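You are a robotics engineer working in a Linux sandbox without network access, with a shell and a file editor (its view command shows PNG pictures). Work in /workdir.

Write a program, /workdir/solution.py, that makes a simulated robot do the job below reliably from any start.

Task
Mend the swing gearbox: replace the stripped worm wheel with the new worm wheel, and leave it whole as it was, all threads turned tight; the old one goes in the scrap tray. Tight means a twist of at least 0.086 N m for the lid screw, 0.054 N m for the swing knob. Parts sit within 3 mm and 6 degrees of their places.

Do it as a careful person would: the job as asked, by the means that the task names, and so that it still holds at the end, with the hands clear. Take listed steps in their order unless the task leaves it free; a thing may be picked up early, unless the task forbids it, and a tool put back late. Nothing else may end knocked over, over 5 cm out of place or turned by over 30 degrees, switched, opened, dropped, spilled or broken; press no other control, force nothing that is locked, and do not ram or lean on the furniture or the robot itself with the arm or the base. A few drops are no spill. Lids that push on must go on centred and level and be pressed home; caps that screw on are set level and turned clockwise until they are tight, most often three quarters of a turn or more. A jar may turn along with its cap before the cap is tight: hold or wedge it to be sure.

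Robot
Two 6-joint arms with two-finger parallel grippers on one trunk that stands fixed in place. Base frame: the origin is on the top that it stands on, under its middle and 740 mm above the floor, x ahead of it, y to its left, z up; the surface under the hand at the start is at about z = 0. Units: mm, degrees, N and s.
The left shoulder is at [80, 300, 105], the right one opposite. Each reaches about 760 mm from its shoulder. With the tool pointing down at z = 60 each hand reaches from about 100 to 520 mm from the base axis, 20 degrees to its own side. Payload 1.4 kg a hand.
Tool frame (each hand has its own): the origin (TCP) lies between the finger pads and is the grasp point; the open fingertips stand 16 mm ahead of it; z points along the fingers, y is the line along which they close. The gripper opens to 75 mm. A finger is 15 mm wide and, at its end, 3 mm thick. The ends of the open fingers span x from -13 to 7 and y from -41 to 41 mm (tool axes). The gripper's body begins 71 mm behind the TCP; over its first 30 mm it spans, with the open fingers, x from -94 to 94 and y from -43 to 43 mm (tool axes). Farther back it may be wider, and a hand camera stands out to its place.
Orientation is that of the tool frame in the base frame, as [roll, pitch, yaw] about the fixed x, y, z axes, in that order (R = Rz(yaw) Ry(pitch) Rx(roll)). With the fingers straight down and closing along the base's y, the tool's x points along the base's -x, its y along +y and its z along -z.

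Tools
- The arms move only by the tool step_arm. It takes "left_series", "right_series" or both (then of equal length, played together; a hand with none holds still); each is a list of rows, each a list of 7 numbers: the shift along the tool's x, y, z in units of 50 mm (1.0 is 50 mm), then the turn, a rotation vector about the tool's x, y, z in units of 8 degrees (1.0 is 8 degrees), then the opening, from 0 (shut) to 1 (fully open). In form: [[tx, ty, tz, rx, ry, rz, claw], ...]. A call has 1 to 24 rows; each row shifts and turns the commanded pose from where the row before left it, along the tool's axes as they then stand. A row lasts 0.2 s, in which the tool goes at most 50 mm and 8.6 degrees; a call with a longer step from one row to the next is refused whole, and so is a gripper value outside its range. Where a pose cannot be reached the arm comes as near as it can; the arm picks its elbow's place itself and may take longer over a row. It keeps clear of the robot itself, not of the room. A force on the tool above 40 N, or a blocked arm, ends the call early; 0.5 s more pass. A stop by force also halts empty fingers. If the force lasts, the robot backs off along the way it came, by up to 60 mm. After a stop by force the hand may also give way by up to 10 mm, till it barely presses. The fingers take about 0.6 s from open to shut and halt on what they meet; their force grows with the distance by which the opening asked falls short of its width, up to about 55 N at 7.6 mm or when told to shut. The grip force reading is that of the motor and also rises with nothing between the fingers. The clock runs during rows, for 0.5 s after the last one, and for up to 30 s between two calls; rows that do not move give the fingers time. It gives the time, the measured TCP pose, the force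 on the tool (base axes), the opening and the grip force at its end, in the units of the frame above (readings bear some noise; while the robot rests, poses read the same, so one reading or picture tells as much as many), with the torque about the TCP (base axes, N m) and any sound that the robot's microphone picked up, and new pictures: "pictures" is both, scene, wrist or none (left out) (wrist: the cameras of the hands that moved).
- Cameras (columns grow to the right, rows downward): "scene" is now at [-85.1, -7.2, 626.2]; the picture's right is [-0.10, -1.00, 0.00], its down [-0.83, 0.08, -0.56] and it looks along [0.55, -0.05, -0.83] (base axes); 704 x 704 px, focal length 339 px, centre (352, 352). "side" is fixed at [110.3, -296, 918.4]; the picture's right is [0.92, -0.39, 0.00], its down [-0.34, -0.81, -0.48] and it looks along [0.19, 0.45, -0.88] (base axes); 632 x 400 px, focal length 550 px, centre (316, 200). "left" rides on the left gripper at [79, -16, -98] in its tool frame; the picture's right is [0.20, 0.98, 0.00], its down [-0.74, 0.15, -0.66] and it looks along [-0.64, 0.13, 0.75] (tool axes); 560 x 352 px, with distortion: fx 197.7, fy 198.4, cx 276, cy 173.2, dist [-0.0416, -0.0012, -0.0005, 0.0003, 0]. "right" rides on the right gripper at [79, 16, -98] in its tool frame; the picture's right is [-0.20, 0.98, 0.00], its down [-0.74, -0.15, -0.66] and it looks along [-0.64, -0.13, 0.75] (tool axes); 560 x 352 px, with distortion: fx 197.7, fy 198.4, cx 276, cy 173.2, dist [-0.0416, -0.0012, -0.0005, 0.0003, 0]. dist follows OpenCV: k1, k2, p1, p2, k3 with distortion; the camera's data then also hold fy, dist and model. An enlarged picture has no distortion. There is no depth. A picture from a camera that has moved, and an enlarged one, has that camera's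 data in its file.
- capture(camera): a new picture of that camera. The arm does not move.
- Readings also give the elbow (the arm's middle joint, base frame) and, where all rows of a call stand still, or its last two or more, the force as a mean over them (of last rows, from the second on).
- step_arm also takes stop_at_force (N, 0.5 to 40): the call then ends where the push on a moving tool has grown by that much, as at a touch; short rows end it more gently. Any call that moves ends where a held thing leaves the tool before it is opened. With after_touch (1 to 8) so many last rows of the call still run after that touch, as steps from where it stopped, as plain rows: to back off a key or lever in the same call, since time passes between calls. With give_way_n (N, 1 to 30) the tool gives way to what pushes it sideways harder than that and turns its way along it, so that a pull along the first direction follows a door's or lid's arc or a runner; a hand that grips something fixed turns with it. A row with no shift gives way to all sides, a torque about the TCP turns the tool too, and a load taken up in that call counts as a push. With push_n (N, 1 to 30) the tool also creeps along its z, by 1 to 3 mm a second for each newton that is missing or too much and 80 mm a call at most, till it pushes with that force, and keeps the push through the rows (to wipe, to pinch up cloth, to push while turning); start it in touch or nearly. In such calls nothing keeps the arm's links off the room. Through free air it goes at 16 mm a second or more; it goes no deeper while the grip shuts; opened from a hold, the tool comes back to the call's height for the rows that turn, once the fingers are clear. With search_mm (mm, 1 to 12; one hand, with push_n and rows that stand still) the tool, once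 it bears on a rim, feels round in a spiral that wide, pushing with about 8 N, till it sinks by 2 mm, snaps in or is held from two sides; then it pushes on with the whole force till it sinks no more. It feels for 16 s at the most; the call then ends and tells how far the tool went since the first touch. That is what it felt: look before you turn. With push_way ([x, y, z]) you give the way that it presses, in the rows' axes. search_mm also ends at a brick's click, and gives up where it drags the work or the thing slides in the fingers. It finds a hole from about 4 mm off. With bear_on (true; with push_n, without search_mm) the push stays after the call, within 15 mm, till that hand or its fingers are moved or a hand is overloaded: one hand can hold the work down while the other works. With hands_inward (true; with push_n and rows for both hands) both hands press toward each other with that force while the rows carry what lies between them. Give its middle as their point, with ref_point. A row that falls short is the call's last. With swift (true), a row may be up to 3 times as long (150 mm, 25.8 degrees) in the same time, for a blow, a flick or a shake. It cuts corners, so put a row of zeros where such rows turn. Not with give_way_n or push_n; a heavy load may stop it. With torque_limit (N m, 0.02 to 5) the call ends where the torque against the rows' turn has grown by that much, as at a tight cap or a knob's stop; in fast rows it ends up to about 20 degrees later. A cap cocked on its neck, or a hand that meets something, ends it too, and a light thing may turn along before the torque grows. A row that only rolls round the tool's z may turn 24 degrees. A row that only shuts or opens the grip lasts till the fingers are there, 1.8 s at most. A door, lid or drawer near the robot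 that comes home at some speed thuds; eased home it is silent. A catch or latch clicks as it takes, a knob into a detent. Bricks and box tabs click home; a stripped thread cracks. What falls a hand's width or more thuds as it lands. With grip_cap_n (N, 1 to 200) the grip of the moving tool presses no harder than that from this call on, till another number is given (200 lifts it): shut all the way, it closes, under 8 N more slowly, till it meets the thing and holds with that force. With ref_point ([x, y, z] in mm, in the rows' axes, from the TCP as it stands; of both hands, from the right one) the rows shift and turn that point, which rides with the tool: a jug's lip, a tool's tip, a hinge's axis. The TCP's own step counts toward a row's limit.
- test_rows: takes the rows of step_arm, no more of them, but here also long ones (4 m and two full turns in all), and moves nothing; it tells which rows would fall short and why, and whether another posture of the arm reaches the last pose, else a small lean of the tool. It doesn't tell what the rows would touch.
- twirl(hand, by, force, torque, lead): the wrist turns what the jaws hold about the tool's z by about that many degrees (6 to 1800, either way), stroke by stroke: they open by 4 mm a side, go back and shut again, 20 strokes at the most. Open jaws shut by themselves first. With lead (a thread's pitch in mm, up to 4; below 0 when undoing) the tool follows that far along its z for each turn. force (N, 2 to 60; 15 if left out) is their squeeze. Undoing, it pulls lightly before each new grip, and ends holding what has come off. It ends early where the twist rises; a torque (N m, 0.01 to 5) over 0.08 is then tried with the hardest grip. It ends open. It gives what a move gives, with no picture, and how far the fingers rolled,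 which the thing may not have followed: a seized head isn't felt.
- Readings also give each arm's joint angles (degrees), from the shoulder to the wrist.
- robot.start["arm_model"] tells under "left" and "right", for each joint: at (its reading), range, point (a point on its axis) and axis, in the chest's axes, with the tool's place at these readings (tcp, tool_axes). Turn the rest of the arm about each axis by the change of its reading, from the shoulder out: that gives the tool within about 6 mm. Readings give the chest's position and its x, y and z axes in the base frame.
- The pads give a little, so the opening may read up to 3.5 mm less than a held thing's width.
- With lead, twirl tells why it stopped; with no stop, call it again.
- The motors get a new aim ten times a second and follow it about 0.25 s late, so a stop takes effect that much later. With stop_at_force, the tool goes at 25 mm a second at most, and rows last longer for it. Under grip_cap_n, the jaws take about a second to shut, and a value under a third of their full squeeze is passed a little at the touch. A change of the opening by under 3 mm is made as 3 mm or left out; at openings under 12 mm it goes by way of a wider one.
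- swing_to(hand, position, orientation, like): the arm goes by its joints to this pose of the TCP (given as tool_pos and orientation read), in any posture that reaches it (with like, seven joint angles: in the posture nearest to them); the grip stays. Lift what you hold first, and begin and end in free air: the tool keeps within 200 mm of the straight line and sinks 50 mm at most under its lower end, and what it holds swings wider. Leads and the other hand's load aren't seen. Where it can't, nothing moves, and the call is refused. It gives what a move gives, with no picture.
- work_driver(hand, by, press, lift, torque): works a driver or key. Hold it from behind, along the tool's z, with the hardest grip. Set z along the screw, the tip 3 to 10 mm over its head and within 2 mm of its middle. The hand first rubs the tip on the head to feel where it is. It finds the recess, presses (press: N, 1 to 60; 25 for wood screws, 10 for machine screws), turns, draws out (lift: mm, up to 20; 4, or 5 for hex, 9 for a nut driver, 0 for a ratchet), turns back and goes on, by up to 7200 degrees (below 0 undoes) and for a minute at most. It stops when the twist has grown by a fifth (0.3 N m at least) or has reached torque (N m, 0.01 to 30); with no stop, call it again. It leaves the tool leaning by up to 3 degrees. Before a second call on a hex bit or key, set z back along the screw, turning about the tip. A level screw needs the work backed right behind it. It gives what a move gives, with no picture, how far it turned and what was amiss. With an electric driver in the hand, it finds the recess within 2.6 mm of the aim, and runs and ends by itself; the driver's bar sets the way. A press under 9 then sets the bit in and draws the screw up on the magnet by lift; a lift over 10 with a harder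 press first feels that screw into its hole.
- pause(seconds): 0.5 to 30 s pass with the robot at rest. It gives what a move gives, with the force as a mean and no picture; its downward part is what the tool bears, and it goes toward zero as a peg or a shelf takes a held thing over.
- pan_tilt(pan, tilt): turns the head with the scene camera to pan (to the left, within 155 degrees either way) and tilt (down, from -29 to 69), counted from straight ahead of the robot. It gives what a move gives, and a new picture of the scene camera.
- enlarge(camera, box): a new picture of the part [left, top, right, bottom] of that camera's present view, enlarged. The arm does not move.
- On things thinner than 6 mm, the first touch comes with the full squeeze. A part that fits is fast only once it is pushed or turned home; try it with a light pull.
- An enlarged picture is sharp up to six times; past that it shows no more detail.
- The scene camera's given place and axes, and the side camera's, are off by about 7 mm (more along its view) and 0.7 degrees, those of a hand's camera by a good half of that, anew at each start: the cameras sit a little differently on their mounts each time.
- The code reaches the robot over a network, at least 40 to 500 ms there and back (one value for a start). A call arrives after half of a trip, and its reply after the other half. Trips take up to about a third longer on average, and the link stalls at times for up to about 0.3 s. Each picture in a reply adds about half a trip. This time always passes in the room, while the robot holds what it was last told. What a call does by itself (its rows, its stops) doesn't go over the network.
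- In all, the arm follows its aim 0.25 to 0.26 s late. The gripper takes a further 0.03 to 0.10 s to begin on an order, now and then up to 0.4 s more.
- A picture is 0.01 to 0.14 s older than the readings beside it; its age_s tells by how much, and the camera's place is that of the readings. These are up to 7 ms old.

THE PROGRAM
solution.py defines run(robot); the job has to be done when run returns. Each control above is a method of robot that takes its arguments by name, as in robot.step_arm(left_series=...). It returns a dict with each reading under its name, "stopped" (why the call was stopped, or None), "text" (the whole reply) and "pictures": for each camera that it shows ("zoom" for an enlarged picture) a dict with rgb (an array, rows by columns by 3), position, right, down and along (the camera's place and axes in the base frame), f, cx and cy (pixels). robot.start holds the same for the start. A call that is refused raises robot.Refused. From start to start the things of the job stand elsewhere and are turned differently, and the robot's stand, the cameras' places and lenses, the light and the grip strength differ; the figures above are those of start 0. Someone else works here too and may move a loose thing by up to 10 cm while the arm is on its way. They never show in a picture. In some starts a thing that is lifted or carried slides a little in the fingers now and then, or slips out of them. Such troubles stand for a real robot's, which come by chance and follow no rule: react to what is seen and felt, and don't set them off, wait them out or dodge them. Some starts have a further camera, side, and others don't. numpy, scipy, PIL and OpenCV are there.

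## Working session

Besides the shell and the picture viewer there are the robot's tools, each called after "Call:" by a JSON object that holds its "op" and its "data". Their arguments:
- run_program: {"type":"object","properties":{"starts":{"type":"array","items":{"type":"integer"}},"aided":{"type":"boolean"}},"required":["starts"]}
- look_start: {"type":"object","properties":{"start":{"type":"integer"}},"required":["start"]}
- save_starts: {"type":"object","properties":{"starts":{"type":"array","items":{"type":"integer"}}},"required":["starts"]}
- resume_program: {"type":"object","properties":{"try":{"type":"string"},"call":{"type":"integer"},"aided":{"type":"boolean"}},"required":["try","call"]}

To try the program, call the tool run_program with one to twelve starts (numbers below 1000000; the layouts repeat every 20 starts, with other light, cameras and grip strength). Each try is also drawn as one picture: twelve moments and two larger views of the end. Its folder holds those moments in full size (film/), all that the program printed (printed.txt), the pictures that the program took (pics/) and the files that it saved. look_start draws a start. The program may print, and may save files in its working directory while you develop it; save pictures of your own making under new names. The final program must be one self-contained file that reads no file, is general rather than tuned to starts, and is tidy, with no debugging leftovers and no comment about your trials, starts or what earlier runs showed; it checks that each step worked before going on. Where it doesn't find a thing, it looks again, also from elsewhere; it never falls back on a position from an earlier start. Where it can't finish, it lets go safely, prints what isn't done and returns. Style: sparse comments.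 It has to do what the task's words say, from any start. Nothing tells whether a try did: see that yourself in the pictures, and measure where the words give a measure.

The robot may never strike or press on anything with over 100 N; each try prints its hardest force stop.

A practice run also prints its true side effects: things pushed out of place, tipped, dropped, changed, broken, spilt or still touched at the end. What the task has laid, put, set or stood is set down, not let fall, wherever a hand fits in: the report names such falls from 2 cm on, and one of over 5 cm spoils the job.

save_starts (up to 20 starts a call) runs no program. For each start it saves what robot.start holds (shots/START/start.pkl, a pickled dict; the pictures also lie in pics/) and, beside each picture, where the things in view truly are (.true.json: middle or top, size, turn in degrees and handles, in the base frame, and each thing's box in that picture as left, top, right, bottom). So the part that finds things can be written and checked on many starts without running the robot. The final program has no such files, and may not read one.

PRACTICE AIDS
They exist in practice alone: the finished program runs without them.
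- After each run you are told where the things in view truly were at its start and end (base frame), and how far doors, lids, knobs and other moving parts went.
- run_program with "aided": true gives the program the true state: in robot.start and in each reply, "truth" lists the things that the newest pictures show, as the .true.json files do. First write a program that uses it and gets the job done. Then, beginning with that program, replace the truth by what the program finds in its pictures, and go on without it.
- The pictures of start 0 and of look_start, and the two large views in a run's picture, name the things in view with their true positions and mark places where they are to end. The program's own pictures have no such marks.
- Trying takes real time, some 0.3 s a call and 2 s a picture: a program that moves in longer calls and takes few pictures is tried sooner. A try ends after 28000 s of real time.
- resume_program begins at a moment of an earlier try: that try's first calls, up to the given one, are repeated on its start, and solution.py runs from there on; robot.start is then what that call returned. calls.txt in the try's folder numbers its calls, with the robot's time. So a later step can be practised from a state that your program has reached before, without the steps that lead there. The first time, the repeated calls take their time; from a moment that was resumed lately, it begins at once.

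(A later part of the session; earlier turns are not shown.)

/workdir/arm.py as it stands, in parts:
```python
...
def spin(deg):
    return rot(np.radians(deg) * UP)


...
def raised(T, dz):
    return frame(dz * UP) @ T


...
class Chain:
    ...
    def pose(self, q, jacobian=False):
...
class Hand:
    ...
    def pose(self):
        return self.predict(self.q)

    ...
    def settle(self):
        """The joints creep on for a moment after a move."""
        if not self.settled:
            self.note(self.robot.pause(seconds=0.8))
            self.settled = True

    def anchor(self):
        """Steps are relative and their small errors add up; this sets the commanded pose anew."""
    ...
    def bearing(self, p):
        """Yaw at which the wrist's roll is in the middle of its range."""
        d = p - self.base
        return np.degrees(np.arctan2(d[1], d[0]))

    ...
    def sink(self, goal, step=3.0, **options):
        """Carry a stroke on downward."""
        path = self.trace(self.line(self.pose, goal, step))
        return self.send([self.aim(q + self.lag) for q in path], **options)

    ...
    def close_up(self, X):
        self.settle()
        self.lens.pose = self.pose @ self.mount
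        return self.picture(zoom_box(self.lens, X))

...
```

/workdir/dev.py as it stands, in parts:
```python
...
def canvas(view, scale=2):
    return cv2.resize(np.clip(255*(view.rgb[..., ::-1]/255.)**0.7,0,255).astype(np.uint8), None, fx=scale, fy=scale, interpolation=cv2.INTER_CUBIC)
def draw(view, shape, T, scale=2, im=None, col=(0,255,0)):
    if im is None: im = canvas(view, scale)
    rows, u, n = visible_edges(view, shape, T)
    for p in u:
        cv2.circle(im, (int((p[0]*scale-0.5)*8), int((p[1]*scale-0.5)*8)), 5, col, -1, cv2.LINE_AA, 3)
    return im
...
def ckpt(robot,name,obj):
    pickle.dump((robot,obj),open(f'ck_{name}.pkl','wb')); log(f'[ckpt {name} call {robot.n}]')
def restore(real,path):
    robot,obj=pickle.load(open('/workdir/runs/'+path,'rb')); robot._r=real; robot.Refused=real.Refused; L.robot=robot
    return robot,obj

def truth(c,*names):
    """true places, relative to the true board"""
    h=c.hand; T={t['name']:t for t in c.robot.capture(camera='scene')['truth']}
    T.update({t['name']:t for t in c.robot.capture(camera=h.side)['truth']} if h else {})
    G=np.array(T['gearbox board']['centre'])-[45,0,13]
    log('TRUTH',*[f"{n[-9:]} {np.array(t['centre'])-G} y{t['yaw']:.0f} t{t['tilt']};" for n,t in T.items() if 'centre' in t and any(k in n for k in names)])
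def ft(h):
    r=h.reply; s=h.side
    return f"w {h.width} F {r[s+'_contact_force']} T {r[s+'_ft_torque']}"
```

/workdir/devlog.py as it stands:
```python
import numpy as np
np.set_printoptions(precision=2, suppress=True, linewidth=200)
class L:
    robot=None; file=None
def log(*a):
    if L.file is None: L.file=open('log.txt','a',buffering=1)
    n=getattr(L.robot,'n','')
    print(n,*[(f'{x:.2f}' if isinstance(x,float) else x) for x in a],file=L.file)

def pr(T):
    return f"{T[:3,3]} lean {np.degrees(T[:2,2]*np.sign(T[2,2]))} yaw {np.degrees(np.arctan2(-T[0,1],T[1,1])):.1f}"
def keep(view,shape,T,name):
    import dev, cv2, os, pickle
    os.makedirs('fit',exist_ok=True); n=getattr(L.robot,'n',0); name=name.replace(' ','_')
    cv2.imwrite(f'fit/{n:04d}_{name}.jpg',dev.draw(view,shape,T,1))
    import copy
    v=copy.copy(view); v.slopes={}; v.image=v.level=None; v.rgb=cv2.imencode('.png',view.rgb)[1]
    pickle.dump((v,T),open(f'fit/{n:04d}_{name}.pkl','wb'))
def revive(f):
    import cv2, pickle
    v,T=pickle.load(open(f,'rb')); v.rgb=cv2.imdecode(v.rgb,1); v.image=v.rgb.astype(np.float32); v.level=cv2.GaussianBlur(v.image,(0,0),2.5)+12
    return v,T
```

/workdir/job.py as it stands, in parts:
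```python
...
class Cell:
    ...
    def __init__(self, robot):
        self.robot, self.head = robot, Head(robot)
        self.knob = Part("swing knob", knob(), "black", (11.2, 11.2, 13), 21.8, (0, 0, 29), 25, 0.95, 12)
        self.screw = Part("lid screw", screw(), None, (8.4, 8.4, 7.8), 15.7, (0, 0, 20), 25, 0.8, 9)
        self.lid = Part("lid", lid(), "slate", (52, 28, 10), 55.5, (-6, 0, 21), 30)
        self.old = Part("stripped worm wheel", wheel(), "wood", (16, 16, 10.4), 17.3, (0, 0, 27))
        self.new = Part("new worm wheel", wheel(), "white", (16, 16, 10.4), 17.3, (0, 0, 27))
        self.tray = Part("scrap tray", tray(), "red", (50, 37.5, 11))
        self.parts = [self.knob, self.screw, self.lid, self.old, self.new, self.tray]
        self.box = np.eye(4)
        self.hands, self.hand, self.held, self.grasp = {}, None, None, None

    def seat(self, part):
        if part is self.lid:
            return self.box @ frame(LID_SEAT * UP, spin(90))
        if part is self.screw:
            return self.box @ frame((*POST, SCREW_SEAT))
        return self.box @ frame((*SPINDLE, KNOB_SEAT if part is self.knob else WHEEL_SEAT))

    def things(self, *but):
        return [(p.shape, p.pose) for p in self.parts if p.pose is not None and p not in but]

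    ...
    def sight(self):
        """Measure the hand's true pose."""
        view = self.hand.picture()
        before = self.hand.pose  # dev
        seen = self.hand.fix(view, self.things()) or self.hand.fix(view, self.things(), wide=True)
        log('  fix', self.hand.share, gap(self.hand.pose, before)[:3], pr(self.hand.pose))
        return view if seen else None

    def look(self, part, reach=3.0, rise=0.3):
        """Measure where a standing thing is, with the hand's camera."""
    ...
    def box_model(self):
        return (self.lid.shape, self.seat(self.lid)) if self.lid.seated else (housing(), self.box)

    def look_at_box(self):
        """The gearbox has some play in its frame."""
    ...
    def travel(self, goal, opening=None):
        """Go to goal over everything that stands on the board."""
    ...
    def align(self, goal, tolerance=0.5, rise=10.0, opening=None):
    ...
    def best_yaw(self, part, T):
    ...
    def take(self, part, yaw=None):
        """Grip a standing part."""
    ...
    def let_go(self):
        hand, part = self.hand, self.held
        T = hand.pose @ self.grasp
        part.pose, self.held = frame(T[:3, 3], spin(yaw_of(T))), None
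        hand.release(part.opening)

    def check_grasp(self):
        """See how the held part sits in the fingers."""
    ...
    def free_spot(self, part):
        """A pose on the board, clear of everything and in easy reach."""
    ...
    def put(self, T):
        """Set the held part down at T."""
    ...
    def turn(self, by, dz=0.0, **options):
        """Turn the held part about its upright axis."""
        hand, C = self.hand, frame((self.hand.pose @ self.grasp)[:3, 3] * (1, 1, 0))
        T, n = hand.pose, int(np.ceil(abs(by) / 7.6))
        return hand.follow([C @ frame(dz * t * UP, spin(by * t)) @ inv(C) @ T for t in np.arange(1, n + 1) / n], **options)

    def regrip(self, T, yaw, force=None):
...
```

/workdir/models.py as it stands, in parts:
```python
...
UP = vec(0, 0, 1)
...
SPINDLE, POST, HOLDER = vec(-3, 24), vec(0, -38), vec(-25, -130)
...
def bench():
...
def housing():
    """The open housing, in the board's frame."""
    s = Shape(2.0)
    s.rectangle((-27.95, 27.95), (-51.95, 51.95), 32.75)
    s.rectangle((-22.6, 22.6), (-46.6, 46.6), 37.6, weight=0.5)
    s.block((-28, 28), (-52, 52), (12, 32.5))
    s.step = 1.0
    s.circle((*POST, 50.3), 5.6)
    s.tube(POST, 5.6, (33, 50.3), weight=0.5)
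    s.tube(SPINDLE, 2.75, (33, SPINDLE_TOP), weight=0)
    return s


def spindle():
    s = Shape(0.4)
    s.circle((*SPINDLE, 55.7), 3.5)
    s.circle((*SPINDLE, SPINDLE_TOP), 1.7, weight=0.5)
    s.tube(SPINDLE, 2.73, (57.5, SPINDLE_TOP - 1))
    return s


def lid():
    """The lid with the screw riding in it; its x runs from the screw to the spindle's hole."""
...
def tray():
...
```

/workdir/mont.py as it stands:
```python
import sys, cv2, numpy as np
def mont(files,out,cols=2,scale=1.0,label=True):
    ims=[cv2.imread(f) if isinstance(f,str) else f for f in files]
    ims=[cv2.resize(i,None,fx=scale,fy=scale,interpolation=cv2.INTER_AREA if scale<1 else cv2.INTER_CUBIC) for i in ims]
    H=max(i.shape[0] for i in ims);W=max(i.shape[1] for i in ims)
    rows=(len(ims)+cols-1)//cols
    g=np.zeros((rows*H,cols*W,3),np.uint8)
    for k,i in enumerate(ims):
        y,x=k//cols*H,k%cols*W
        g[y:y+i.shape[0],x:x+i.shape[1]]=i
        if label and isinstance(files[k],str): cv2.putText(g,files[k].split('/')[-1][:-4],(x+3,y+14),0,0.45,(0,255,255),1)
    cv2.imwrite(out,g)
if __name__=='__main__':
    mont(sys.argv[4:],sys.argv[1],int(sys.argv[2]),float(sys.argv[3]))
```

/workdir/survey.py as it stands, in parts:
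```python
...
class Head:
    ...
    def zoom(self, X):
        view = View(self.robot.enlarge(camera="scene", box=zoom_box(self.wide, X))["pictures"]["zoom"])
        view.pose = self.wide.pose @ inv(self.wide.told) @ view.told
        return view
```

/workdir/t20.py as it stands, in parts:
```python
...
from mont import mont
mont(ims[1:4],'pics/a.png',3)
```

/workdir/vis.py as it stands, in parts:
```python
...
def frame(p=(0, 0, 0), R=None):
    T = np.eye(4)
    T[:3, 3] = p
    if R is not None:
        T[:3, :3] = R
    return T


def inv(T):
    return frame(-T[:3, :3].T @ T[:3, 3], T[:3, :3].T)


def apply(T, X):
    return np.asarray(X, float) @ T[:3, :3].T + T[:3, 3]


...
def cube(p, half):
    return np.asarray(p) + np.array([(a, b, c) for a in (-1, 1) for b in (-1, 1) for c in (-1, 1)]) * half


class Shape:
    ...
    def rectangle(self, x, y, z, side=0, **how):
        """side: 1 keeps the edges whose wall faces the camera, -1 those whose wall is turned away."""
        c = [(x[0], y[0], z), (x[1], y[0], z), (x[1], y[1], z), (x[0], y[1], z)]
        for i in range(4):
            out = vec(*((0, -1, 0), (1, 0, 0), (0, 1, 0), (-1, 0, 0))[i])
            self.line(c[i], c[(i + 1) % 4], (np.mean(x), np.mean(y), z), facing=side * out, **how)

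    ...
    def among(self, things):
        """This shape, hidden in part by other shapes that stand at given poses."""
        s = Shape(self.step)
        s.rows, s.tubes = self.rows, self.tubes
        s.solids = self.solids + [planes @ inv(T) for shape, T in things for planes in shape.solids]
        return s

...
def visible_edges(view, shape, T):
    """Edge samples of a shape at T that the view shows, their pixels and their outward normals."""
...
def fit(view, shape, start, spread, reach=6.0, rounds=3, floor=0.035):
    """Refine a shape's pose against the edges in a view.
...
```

Call:
{"op": "resume_program", "data": {"try": "029_start7", "call": 255, "aided": true}}

```text
start 7: the program ran to its end; ended at 914 s after 271 calls; force stops 0; side effects: none; picture: runs/033_start7/film.png
truly, at the start (base frame, mm): new worm wheel middle [192.0, 71.0, 23.0], turned -81.0 degrees; gearbox lid middle [220.0, -95.0, 43.0], turned -90.0 degrees; lid screw middle [220.0, -133.0, 55.0], turned -90.0 degrees; swing knob middle [217.0, -71.0, 69.0], turned -90.0 degrees; scrap top [325.0, -19.0, 16.0], turned -46.0 degrees; gearbox leaflet middle [545.0, -95.0, 133.0], turned -90.0 degrees; gearbox board middle [265.0, -95.0, 13.0], turned -90.0 degrees; gearbox housing middle [220.0, -88.0, 40.0], turned -90.0 degrees; scrap tray middle [325.0, -19.0, 23.0], turned -46.0 degrees
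truly, at the end (base frame, mm): new worm wheel middle [192.0, 71.0, 23.0], turned -81.0 degrees; gearbox lid middle [219.0, -95.0, 43.0], turned -90.0 degrees; lid screw middle [219.0, -133.0, 58.0], turned 169.0 degrees; swing knob middle [319.0, -143.0, 25.0], turned -30.0 degrees; scrap top [325.0, -19.0, 16.0], turned -46.0 degrees; gearbox housing middle [220.0, -88.0, 40.0], turned -90.0 degrees; gearbox board middle [265.0, -95.0, 13.0], turned -90.0 degrees; scrap tray middle [325.0, -19.0, 23.0], turned -46.0 degrees; gearbox leaflet middle [545.0, -95.0, 133.0], turned -90.0 degrees
hard ccw (89, 58, 0) (92, 58, 1) ('CAUGHT', (42.0, 3, 49.0))
plain (91, 58, 0) (-178, 58, 1) (-177, 58, 1) ('free', (40.0, 0, 51.0))
small (-179, 58, 0) (-93, 58, 1) (-92, 58, 1) ('free', (40.0, 0, 52.0))
regrip (-94, 58, 0) (-3, 58, 1) (-2, 58, 0) ('free', (40.0, 0, 51.0))
regrip ccw (-2, 58, 0) (90, 58, 1) (-180, 58, 1) ('free', (40.0, 0, 52.0))
lift2 (180, 58, 0) ((-89, 58, 1), (-89, 61, 1)) (-90, 58, 1) ('free', (40.0, 0, 52.0))
lift4 (-89, 58, 0) ((2, 58, 1), (2, 62, 1)) (1, 58, 2) ('free', (40.0, 0, 51.0))
cw5 (1, 58, 0) (92, 58, 1) (87, 58, 1) ('free', (40.0, 0, 50.0))
cw12 (90, 58, 0) (-179, 58, 1) (168, 58, 1) ('free', (40.0, 0, 51.0))
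```

```bash
cd /workdir && cat > solution.py <<'E'
import sys
sys.path.insert(0,'/workdir')
from job import *
from dev import *
def run(real):
    robot,c=restore(real,'029_start7/ck_screw_free.pkl'); h=c.hand; k=c.screw
    b=h.bearing(vec(*POST,0))
    def shot(name,scene=False):
        c.sight(); v=h.close_up(cube(36*UP,(32,56,14))); v.covers+=c.things(c.lid,c.old); keep(v,*c.box_model(),name)
        if scene:
            v=c.head.zoom(cube(36*UP,60)); keep(v,housing(),c.box,name+'_scene')
        truth(c,'housing','lid')
    def lift(dz):
        z=h.pose[2,3]+dz; T=h.pose
        for i in range(3):
            if z-h.pose[2,3]>0.7: h.go(raised(T,z-T[2,3]+(z-h.pose[2,3])*(i>0)),step=2); h.settle()
        return T
    k.pose=raised(c.seat(k),3.4); c.take(k,b+80); T=lift(7); shot('screw_caught'); h.go(raised(T,-2),step=2); c.let_go(); k.pose=None
    c.take(c.lid); c.lid.seated=False; T=lift(9); shot('lid_caught',True); h.go(raised(T,-2),step=2); c.let_go(); c.lid.seated=True; c.lid.pose=c.seat(c.lid)
    k.pose=raised(c.seat(k),3.4); c.take(k,b-30); c.turn(-50,-1); c.turn(160,-0.5); T=lift(7); shot('screw_free'); h.go(raised(T,-2),step=2)
    c.regrip(raised(c.seat(k),3.4),b-30); c.turn(-50,-1); c.turn(160,-0.5); c.let_go(); k.pose=None
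    c.take(c.lid); c.lid.seated=False; T=lift(9); shot('lid_free9',True); lift(6); shot('lid_free15',True); lift(28); shot('lid_free43')
    c.check_grasp()
    c.put(c.free_spot(c.lid)); c.sight(); c.look(c.lid); truth(c,'lid','knob')
    ckpt(robot,'lid_parked',c)
    c.take(c.old); c.old.seated=False; c.check_grasp(); ckpt(robot,'old_gripped',c)
    for dz in (7,12,12,14):
        lift(dz); shot('wheel'); log(ft(h)); c.check_grasp(); truth(c,'stripped')
    ckpt(robot,'old_up',c)
E
```

```text
(no output)
```

Call:
{"op": "resume_program", "data": {"try": "029_start7", "call": 255, "aided": true}}

```text
start 7: the program ran to its end; ended at 703 s after 201 calls; force stops 0; side effects: gb worn is still touched; picture: runs/034_start7/film.png
truly, at the start (base frame, mm): new worm wheel middle [192.0, 71.0, 23.0], turned -81.0 degrees; gearbox lid middle [220.0, -95.0, 43.0], turned -90.0 degrees; lid screw middle [220.0, -133.0, 55.0], turned -90.0 degrees; swing knob middle [217.0, -71.0, 69.0], turned -90.0 degrees; scrap top [325.0, -19.0, 16.0], turned -46.0 degrees; gearbox leaflet middle [545.0, -95.0, 133.0], turned -90.0 degrees; gearbox board middle [265.0, -95.0, 13.0], turned -90.0 degrees; gearbox housing middle [220.0, -88.0, 40.0], turned -90.0 degrees; scrap tray middle [325.0, -19.0, 23.0], turned -46.0 degrees
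truly, at the end (base frame, mm): crank gear middle [217.0, -95.0, 27.0], turned -89.0 degrees; new worm wheel middle [192.0, 71.0, 23.0], turned -81.0 degrees; gearbox lid middle [298.0, -256.0, 22.0], turned -90.0 degrees; lid screw middle [298.0, -295.0, 35.0], turned -49.0 degrees; swing knob middle [319.0, -143.0, 25.0], turned -30.0 degrees; stripped worm wheel middle [218.0, -69.0, 86.0], turned -88.0 degrees; scrap top [325.0, -19.0, 16.0], turned -46.0 degrees; gearbox housing middle [220.0, -87.0, 40.0], turned -90.0 degrees; gearbox board middle [265.0, -95.0, 13.0], turned -90.0 degrees; scrap tray middle [325.0, -19.0, 23.0], turned -46.0 degrees; gearbox leaflet middle [545.0, -95.0, 133.0], turned -90.0 degrees
```

```bash
cd /workdir && d=$(ls -d runs/*_start7 | tail -1); echo $d; grep -v "  fix" $d/log.txt | cut -c1-170; ls $d/fit/*.jpg | xargs -n1 basename | tr '\n' ' '
```

```text
runs/034_start7
260   boxpose 0.72 [-0.49 -0.36 32.47] lean [0.03 0.09] yaw 90.3
264   boxpose 0.65 [-0.21 -0.41 32.44] lean [0.04 0.08] yaw 90.2
264   take [ 0.38 -0.55  0.38] [-0.04 -0.26 -0.07]
265   clasp lid screw 15.70 [ -1.23 -38.59  76.23] lean [0.03 0.05] yaw 125.5
273 TRUTH arbox lid [ 0.  0. 49.] y-90 t0; lid screw [ -1. -38.  64.] y88 t0; x housing [-1.  7. 46.] y-90 t0;
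282   boxpose 0.45 [ 0.21 -0.44 32.61] lean [0.05 0.15] yaw 90.7
286   boxpose 0.62 [-0.52 -0.28 32.39] lean [0.08 0.08] yaw 90.4
286   take [-1.2   1.2  -1.67] [-0.11  0.19  0.48]
291   boxpose 0.76 [-0.4  -0.24 32.34] lean [0.1 0.1] yaw 90.3
291   take [-0.72 -0.19 -0.16] [-0.08  0.2  -0.01]
292   clasp lid 55.50 [-0.91 -6.32 53.86] lean [-0.2  -0.08] yaw 90.4
301 TRUTH arbox lid [ 1.  1. 52.] y-90 t0; lid screw [  0. -36.  65.] y88 t3; x housing [ 0.  8. 44.] y-90 t3;
310   boxpose 0.86 [-0.39 -0.63 32.85] lean [ 0.36 -0.31] yaw 90.3
314   boxpose 0.75 [-0.25 -0.23 32.55] lean [0.22 0.07] yaw 90.2
314   take [-0.81  0.29  1.  ] [-0.11 -0.09  0.2 ]
315   clasp lid screw 15.50 [ -0.27 -37.38  75.39] lean [ 0.09 -0.11] yaw 15.3
325 TRUTH arbox lid [ 0. -1. 43.] y-90 t0; lid screw [ -1. -39.  66.] y-161 t1; x housing [ 0.  7. 40.] y-90 t0;
332   clasp lid screw 15.80 [  0.31 -37.37  75.93] lean [-0.22  0.05] yaw 15.6
342   boxpose 0.59 [-1.11 -0.05 32.59] lean [-0.02 -0.28] yaw 90.0
346   boxpose 0.74 [-0.6  -0.03 32.33] lean [ 0.02 -0.28] yaw 89.8
346   take [ 0.76 -0.13 -0.63] [-0.1   0.17  0.1 ]
347   clasp lid 55.50 [-1.84 -4.92 54.28] lean [-0.56 -0.24] yaw 90.0
356 TRUTH arbox lid [-1.  1. 52.] y-90 t0; lid screw [ -1. -38.  65.] y-49 t0; x housing [ 0.  8. 40.] y-90 t0;
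365 TRUTH arbox lid [-1.  1. 58.] y-90 t0; lid screw [ -1. -38.  71.] y-49 t0; x housing [ 0.  8. 40.] y-90 t0;
373 TRUTH arbox lid [-1.  1. 89.] y-90 t0; lid screw [ -1. -38. 101.] y-49 t0; x housing [ 0.  8. 40.] y-90 t0;
374   grasp lid 0.79 [-1.1   0.26  0.13] [-0.11 -0.59 -0.15] [-6.07 -0.94 21.84] free 0.79 [-6.08 -0.89 21.86] [-0.25 -0.59 -0.17]
374 spot [  80. -160.   12.] 8.96 37.86 241.58
380   grasp lid 0.72 [0.24 0.16 0.24] [-0.08 -0.07 -0.  ] [-5.83 -0.77 22.08] free 0.72 [-5.86 -0.76 22.11] [-0.17 -0.08 -0.  ]
384   put [  78.28 -161.3    12.29] lean [ 0.51 -0.23] yaw 90.1
390   look lid [  78.53 -160.21   11.54] lean [ 0.12 -0.18] yaw 89.9 0.71
392 TRUTH arbox lid [  78. -161.   22.] y-90 t0; lid screw [  78. -200.   35.] y-49 t0; wing knob [ 99. -48.  25.] y-30 t0;
392 [ckpt lid_parked call 392]
398   boxpose 0.89 [-0.77  0.41 -0.07] lean [-0.08  0.16] yaw -0.1
402   boxpose 0.85 [-0.81  0.56 -0.18] lean [-0.06  0.16] yaw -0.1
402   take [-1.31 -0.05 -1.21] [-0.15  0.28 -0.05]
407   boxpose 0.88 [-0.8   0.35 -0.24] lean [-0.05  0.15] yaw -0.2
407   take [-0.18 -0.65 -0.66] [-0.06  0.27  0.21]
408   clasp stripped worm wheel 16.90 [-4.01 24.97 54.87] lean [-0.43  0.04] yaw 55.0
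410   grasp stripped worm wheel 0.58 [ 0.95  0.31 -0.95] [-0.27 -0.74 -0.  ] [ 1.39 -0.46 26.92] free 0.61 [ 1.69 -0.22 26.34] [-0.85 -1.09 -0.  ]
410 [ckpt old_gripped call 410]
418 TRUTH arbox lid [  78. -161.   22.] y-90 t0; lid screw [  78. -200.   35.] y-49 t0; x housing [-1.  8. 40.] y-90 t0;
418 w 16.9 F [0.3, -0.2, -3.4] T [0.04, -0.03, 0.02]
419   grasp stripped worm wheel 0.55 [-0.32  0.29 -0.71] [-0.18 -1.27  0.  ] [ 1.08 -0.17 26.2 ] free 0.57 [ 1.21 -0.01 25.85] [-0.56 -1.64 -0.  ]
421 TRUTH orm wheel [-3. 25. 45.] y-88 t0;
429 TRUTH arbox lid [  78. -161.   22.] y-90 t0; lid screw [  78. -200.   35.] y-49 t0; x housing [-1.  8. 40.] y-90 t0;
429 w 16.9 F [0.7, 0.8, -2.8] T [0.04, -0.02, -0.03]
430   grasp stripped worm wheel 0.77 [-0.02  0.28 -0.17] [-0.16  0.78 -0.  ] [ 1.38 -0.18 26.75] free 0.76 [ 1.46 -0.06 26.67] [-0.48  0.85 -0.01]
432 TRUTH orm wheel [-3. 25. 59.] y-88 t0;
442 TRUTH arbox lid [  78. -161.   22.] y-90 t0; lid screw [  78. -200.   35.] y-49 t0; x housing [-1.  8. 40.] y-90 t0;
442 w 16.9 F [1.3, 3.3, 0.0] T [-0.04, 0.0, 0.02]
443   grasp stripped worm wheel 0.75 [ 0.58 -0.11  0.19] [-0.11  0.36 -0.  ] [ 1.96 -0.3  26.94] free 0.75 [ 1.9  -0.26 27.05] [-0.29  0.43 -0.  ]
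445 TRUTH orm wheel [-3. 25. 71.] y-88 t0;
453 TRUTH arbox lid [  78. -161.   22.] y-90 t0; lid screw [  78. -200.   35.] y-49 t0; x housing [ 0.  8. 40.] y-90 t0;
453 w 16.9 F [-0.4, -0.3, -3.7] T [0.06, -0.02, 0.04]
454   grasp stripped worm wheel 0.74 [-0.68  0.2   0.27] [-0.15  0.57 -0.  ] [ 1.28 -0.1  27.22] free 0.76 [ 1.13 -0.05 27.63] [-0.45  0.99 -0.  ]
456 TRUTH orm wheel [-2. 26. 86.] y-88 t1;
456 [ckpt old_up call 456]
0260_boxpose.jpg 0264_boxpose.jpg 0271_screw_caught.jpg 0282_boxpose.jpg 0286_boxpose.jpg 0291_boxpose.jpg 0298_lid_caught.jpg 0299_lid_caught_scene.jpg 0310_boxpose.jpg 0314_boxpose.jpg 0323_screw_free.jpg 0342_boxpose.jpg 0346_boxpose.jpg 0353_lid_free9.jpg 0354_lid_free9_scene.jpg 0362_lid_free15.jpg 0363_lid_free15_scene.jpg 0371_lid_free43.jpg 0374_held_lid.jpg 0380_held_lid.jpg 0390_lid.jpg 0398_boxpose.jpg 0402_boxpose.jpg 0407_boxpose.jpg 0410_held_stripped_worm_wheel.jpg 0416_wheel.jpg 0419_held_stripped_worm_wheel.jpg 0427_wheel.jpg 0430_held_stripped_worm_wheel.jpg 0440_wheel.jpg 0443_held_stripped_worm_wheel.jpg 0451_wheel.jpg 0454_held_stripped_worm_wheel.jpg 
```

```bash
cd /workdir && python3 - <<'E'
from dev import *
from mont import mont
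import glob
ims=[]
for n in (298,353,362,371,416,451):
    v,T=revive(glob.glob(f'runs/034_start7/fit/{n:04d}_*.pkl')[0]); a=canvas(v,1) if n<400 else draw(v,housing(),T,1); cv2.putText(a,str(n),(3,14),0,0.5,(0,255,255),1); ims.append(a)
for n in (299,354,363):
    v,T=revive(glob.glob(f'runs/034_start7/fit/{n:04d}_*.pkl')[0]); a=canvas(v,1)[176:528,72:632].copy(); cv2.putText(a,str(n),(3,14),0,0.5,(0,255,255),1); ims.append(a)
for n in (410,430,454): ims.append(glob.glob(f'runs/034_start7/fit/{n:04d}_*.jpg')[0])
mont(ims,'pics/a.png',3)
E
```

```text
(no output)
```

View /workdir/pics/a.png

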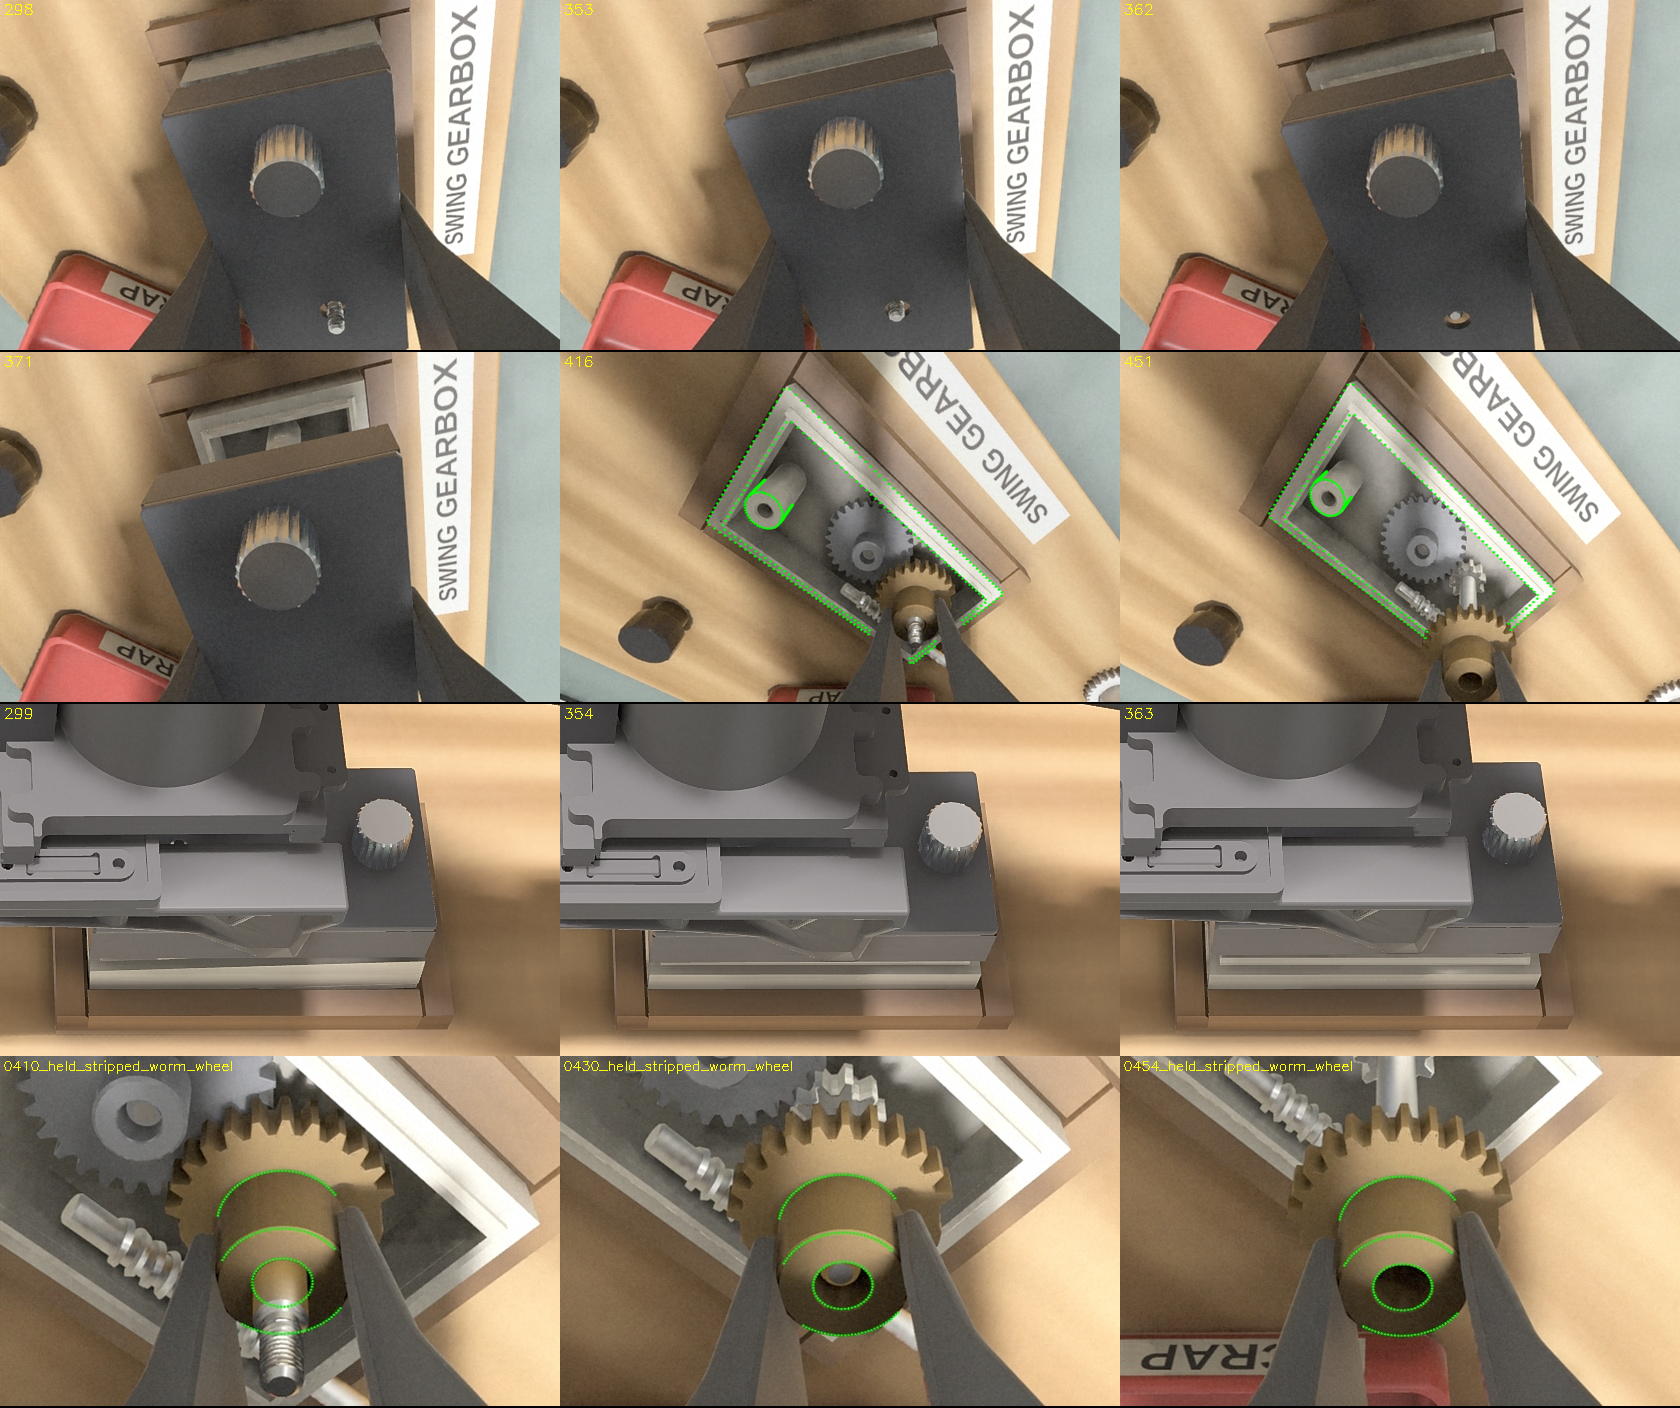

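```bash
cd /workdir && python3 - <<'E'
s=open('models.py').read()
s=s.replace('''    s.rectangle((-22.6, 22.6), (-46.6, 46.6), 37.6, weight=0.5)
''','''    s.rectangle((-22.6, 22.6), (-46.6, 46.6), 37.6, weight=0.5)
    s.rectangle((-25.2, 25.2), (-49.1, 49.1), 37.6, side=1, weight=0.3)
''')
open('models.py','w').write(s)
E
cat > t21.py <<'E'
from dev import *
import glob
from mont import mont
ims=[]
def F(n): return revive(glob.glob(f'runs/034_start7/fit/{n:04d}_*.pkl')[0])
for n,sh in ((271,lid),(323,lid),(298,housing),(353,housing),(362,housing),(371,housing),(416,housing),(427,housing),(451,housing),(299,housing),(354,housing),(363,housing)):
    v,T=F(n)
    if n in (299,354,363):
        v.covers=F(n-1)[0].covers
        S,share,_=fit(v,bench().among(v.covers),np.eye(4),(1,1,0.3,0.1,0.1,0.3)); v.pose=inv(S)@v.pose
    o=[]
    for dz in (0,3.5,7):
        S,share,_=fit(v,sh(),frame((0,0,dz))@T,(0.5,0.5,0.1,0.1,0.1,0.5),reach=4); o.append((round(share,2),len(visible_edges(v,sh(),S)[0])))
        if dz==0 and n in (299,354,363): ims.append(draw(v,sh(),S,1)[176:528,72:632])
    print(n,o)
mont(ims,'pics/a.png',3)
E
python3 t21.py
```

```text
271 [(0.32, 192), (0.36, 192), (0.4, 191)]
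323 [(0.68, 193), (0.25, 191), (0.28, 190)]
298 [(0.41, 59), (0.33, 33), (0.44, 32)]
353 [(0.66, 29), (0.48, 29), (0.64, 27)]
362 [(0.59, 56), (0.58, 31), (0.38, 29)]
371 [(0.87, 94), (0.85, 92), (0.42, 88)]
416 [(0.87, 417), (0.58, 414), (0.52, 411)]
427 [(0.87, 406), (0.59, 413), (0.54, 414)]
451 [(0.86, 403), (0.55, 404), (0.63, 404)]
299 [(0.38, 95), (0.66, 56), (0.53, 47)]
354 [(0.83, 96), (0.67, 57), (0.91, 47)]
363 [(0.66, 140), (0.74, 101), (0.85, 59)]
```

```bash
cd /workdir && cat > solution.py <<'E'
import sys
sys.path.insert(0,'/workdir')
from job import *
from dev import *
def run(real):
    robot,c=restore(real,'034_start7/ck_old_up.pkl'); h=c.hand
    T=frame((*c.tray.pose[:2,3],16)); T=T@frame(R=spin(c.best_yaw(c.old,T)))
    c.travel(raised(T@inv(c.grasp),45)); c.sight(); c.look(c.tray,10)
    T[:2,3]=c.tray.pose[:2,3]; c.put(T); c.sight(); c.look(c.old,5); truth(c,'stripped','tray')
    c.take(c.new); c.check_grasp(); h.go(raised(h.pose,15),step=4); c.check_grasp()
    b=h.bearing(vec(*SPINDLE,0))
    def goal(z): return frame((*c.seat(c.new)[:2,3],z),spin(b))@inv(c.grasp)
    c.travel(goal(90)); h.anchor(); c.sight(); c.look_at_box(); c.check_grasp()
    v=h.close_up(cube((*SPINDLE,64),14)); S,sh,_=fit(v,spindle(),c.box,(0.7,0.7,0.1,.1,.1,.1)); log('spindle',sh,apply(S,(*SPINDLE,0)),c.seat(c.new)[:3,3]); keep(v,spindle(),S,'spindle')
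    ckpt(robot,'new_over',c)
    for off in ((0,0),(1.2,0),(0,-2),(-2.8,0)):
        G=frame((*off,0)); c.align(G@goal(70.5),0.4)
        for z in (63,52,40,25):
            stop=h.sink(G@goal(z)); h.settle(); log('sink',off,z,(h.pose@c.grasp)[:3,3],ft(h),stop)
            if (h.pose@c.grasp)[2,3]>z+4: break
        truth(c,'new','housing')
        h.go(goal(50),step=3); c.sight(); truth(c,'new','housing'); log(ft(h)); h.go(goal(85),step=3); h.anchor(); c.sight(); c.look_at_box(); c.check_grasp()
E
```

```text
(no output)
```

Call:
{"op": "resume_program", "data": {"try": "034_start7", "call": 456, "aided": true}}

```text
start 7: the program ran to its end; ended at 917 s after 184 calls; force stops 0; side effects: gb wheel is still touched; picture: runs/035_start7/film.png
truly, at the start (base frame, mm): new worm wheel middle [192.0, 71.0, 23.0], turned -81.0 degrees; gearbox lid middle [220.0, -95.0, 43.0], turned -90.0 degrees; lid screw middle [220.0, -133.0, 55.0], turned -90.0 degrees; swing knob middle [217.0, -71.0, 69.0], turned -90.0 degrees; scrap top [325.0, -19.0, 16.0], turned -46.0 degrees; gearbox leaflet middle [545.0, -95.0, 133.0], turned -90.0 degrees; gearbox board middle [265.0, -95.0, 13.0], turned -90.0 degrees; gearbox housing middle [220.0, -88.0, 40.0], turned -90.0 degrees; scrap tray middle [325.0, -19.0, 23.0], turned -46.0 degrees
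truly, at the end (base frame, mm): crank gear middle [217.0, -96.0, 27.0], turned -90.0 degrees; new worm wheel middle [217.0, -70.0, 92.0], turned -95.0 degrees; gearbox lid middle [298.0, -256.0, 22.0], turned -90.0 degrees; lid screw middle [298.0, -295.0, 35.0], turned -49.0 degrees; swing knob middle [319.0, -143.0, 25.0], turned -30.0 degrees; stripped worm wheel middle [324.0, -17.0, 27.0], turned -96.0 degrees; scrap top [325.0, -19.0, 16.0], turned -46.0 degrees; gearbox housing middle [220.0, -88.0, 40.0], turned -90.0 degrees; gearbox board middle [265.0, -95.0, 13.0], turned -90.0 degrees; scrap tray middle [325.0, -19.0, 23.0], turned -46.0 degrees; gearbox leaflet middle [545.0, -95.0, 133.0], turned -90.0 degrees
```

```bash
cd /workdir && d=$(ls -d runs/*_start7 | tail -1); echo $d; grep -v "  fix" $d/log.txt | cut -c1-150
```

```text
runs/035_start7
461   look scrap tray [103.29  75.58  12.1 ] lean [0.4  0.56] yaw 133.6 0.86
467   grasp stripped worm wheel 0.73 [ 0.39 -0.01 -0.14] [-0.09 -0.04  0.  ] [ 1.67 -0.11 27.08] free 0.75 [ 1.72 -0.08 26.96] [-0.15 -0.16  0.  ]
471   put [101.74  77.09  18.09] lean [-0.09  0.04] yaw 46.3
477   look stripped worm wheel [103.55  78.3   16.01] lean [-0.09 -0.13] yaw 46.3 0.89
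479 TRUTH orm wheel [104.  78.  27.] y-96 t0; crap tray [105.  76.  23.] y-46 t0;
485   look new worm wheel [-28.25 165.62  12.3 ] lean [0.06 0.13] yaw 0.0 0.72
489   look new worm wheel [-28.22 165.66  12.36] lean [-0.16  0.04] yaw 0.0 0.70
489   take [-0.99  0.14 -3.58] [-0.5   0.06 -0.12]
494   look new worm wheel [-28.08 165.55  12.53] lean [0.02 0.01] yaw 0.0 0.68
494   take [ 0.91 -0.73  0.04] [ 0.09 -0.11  0.15]
495   clasp new worm wheel 16.90 [-28.78 165.92  39.81] lean [0.11 0.09] yaw 70.2
497   grasp new worm wheel 0.64 [-0.44 -0.61  0.18] [ 0.07  0.39 -0.  ] [-0.38 -0.72 27.46] free 0.64 [-0.41 -0.76 27.51] [ 0.18  0.41 -0.  ]
500   grasp new worm wheel 0.63 [-0.26 -0.1  -0.27] [-0.03  0.01  0.  ] [-0.64 -0.82 27.18] free 0.60 [ 1.72 -0.57 24.85] [0.04 1.6  0.  ]
506   boxpose 0.83 [-0.53  0.53  0.03] lean [-0.09  0.14] yaw -0.1
507   grasp new worm wheel 0.60 [1.85 0.3  0.09] [ 0.19  1.16 -0.  ] [ 1.21 -0.52 27.27] free 0.67 [-0.86 -0.69 29.37] [ 0.13 -0.19 -0.  ]
508 spindle 0.48 [-3.64 24.3   0.  ] [-3.5  24.53 27.  ]
508 [ckpt new_over call 508]
511   align [ 1.69 -0.68  1.27] [ 0.2  -0.2  -0.26]
515   align [-0.05 -0.77  0.96] [ 0.02 -0.11  0.04]
519   align [ 0.53 -0.62  0.78] [-0.06 -0.03 -0.38]
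523   align [-0.55  1.    0.56] [-0.09 -0.02  0.3 ]
527   align [ 0.83 -0.27  0.16] [ 0.04 -0.21 -0.18]
531   align [-0.17  0.48 -0.39] [ 0.14  0.3  -0.08]
533 sink (0, 0) 63 [-2.44 23.37 63.17] w 16.9 F [-1.5, -1.0, 2.0] T [-0.12, 0.02, -0.07] None
535 sink (0, 0) 52 [-3.21 22.98 52.11] w 16.9 F [0.0, -1.0, 2.2] T [-0.08, 0.0, -0.07] None
537 sink (0, 0) 40 [-3.29 23.56 41.  ] w 16.9 F [-0.5, -0.8, 3.3] T [-0.11, 0.03, -0.02] None
539 sink (0, 0) 25 [-3.28 23.73 28.12] w 16.9 F [0.2, 1.1, 6.6] T [-0.02, -0.05, -0.06] None
541 TRUTH orm wheel [-2. 25. 37.] y-95 t1; x housing [ 0.  7. 40.] y-90 t0;
546 TRUTH orm wheel [-3. 24. 57.] y-95 t1; x housing [ 0.  8. 40.] y-90 t0;
546 w 16.9 F [1.1, -0.3, -3.1] T [0.08, 0.06, 0.04]
551   boxpose 0.88 [ 0.04  0.59 -0.09] lean [-0.06  0.13] yaw -0.1
552   grasp new worm wheel 0.54 [ 0.22 -0.01 -0.19] [ 0.19  0.39 -0.  ] [ 1.43 -0.53 27.08] free 0.53 [ 1.54 -0.73 26.9 ] [ 0.85  0.37 -0.02]
555   align [-2.04 -0.13 -0.67] [0.07 0.01 0.22]
559   align [-0.27 -0.05  0.6 ] [0.05 0.   0.13]
561 sink (1.2, 0) 63 [-2.3  23.91 62.63] w 16.9 F [-0.7, 0.8, 3.4] T [-0.07, -0.03, -0.05] None
563 sink (1.2, 0) 52 [-3.19 23.65 51.61] w 16.9 F [-0.9, -0.3, 2.5] T [-0.08, -0.05, -0.07] None
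565 sink (1.2, 0) 40 [-3.04 23.64 38.3 ] w 16.9 F [-1.4, 2.0, 2.3] T [-0.05, -0.05, -0.03] None
567 sink (1.2, 0) 25 [-3.2  23.74 27.83] w 16.9 F [1.2, 3.2, 7.8] T [-0.04, -0.07, 0.03] None
569 TRUTH orm wheel [-2. 24. 37.] y-94 t1; x housing [ 0.  7. 40.] y-90 t0;
574 TRUTH orm wheel [-2. 25. 58.] y-94 t1; x housing [ 0.  7. 40.] y-90 t0;
574 w 16.9 F [0.6, -0.5, -3.5] T [0.08, 0.04, 0.07]
579   boxpose 0.85 [ 0.19  0.63 -0.04] lean [-0.07  0.14] yaw -0.0
580   grasp new worm wheel 0.62 [-1.51 -0.13  1.29] [-0.08 -0.83 -0.  ] [-0.31 -0.65 28.56] free 0.63 [-0.59 -0.66 29.  ] [-0.2  -0.75  0.  ]
583   align [ 0.1  -0.39  0.55] [-0.04 -0.1  -0.16]
585 sink (0, -2) 63 [-3.   23.2  63.41] w 16.9 F [-1.1, 0.6, 1.7] T [-0.09, -0.03, -0.07] None
587 sink (0, -2) 52 [-2.88 23.37 52.92] w 16.9 F [-1.1, 0.6, 3.0] T [-0.06, -0.03, -0.05] None
589 sink (0, -2) 40 [-2.98 23.5  40.58] w 16.9 F [-1.1, 0.2, 2.8] T [-0.07, -0.02, -0.05] None
591 sink (0, -2) 25 [-2.79 23.75 26.66] w 16.9 F [0.5, 0.3, 4.6] T [-0.03, -0.13, -0.06] None
593 TRUTH orm wheel [-3. 23. 37.] y-94 t1; x housing [ 0.  7. 40.] y-90 t0;
598 TRUTH orm wheel [-3. 24. 57.] y-95 t0; x housing [ 0.  7. 40.] y-90 t0;
598 w 16.9 F [-0.2, -1.2, -3.1] T [0.06, 0.01, 0.01]
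603   boxpose 0.86 [ 0.18 -0.19  0.01] lean [-0.09  0.11] yaw -0.1
604   grasp new worm wheel 0.62 [-0.05 -0.12  0.55] [ 0.05  0.   -0.  ] [-0.36 -0.77 29.11] free 0.63 [-0.47 -0.82 29.28] [ 0.18  0.04 -0.  ]
607   align [-1.34  0.    0.14] [-0.07  0.2   0.15]
611   align [0.93 0.63 0.68] [-0.    0.09  0.08]
615   align [-0.42  1.02  0.91] [ 0.14 -0.14 -0.09]
619   align [0.02 0.03 0.01] [-0.03 -0.07  0.13]
621 sink (-2.8, 0) 63 [-4.85 24.24 64.55] w 16.9 F [-1.0, 0.4, 2.7] T [-0.07, -0.03, -0.05] None
623 sink (-2.8, 0) 52 [-4.58 24.29 53.76] w 16.9 F [-0.9, 0.9, 2.6] T [-0.05, 0.01, -0.05] None
625 sink (-2.8, 0) 40 [-3.13 23.77 41.92] w 16.9 F [0.0, -0.3, 2.6] T [-0.07, -0.06, -0.06] None
627 sink (-2.8, 0) 25 [-3.91 24.29 26.65] w 16.9 F [-0.4, 0.3, 2.9] T [-0.11, -0.03, -0.04] None
629 TRUTH orm wheel [-4. 24. 38.] y-95 t1; x housing [-1.  7. 40.] y-90 t0;
634 TRUTH orm wheel [-4. 24. 58.] y-95 t0; x housing [ 0.  7. 40.] y-90 t0;
634 w 16.9 F [-0.3, 0.8, -2.8] T [0.03, -0.02, -0.07]
639   boxpose 0.88 [-0.54  0.52 -0.01] lean [-0.1   0.14] yaw -0.1
640   grasp new worm wheel 0.63 [-0.34  0.16  0.12] [ 0.06  0.14 -0.  ] [-0.7  -0.61 29.23] free 0.63 [-0.74 -0.64 29.3 ] [ 0.14  0.16 -0.  ]
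```

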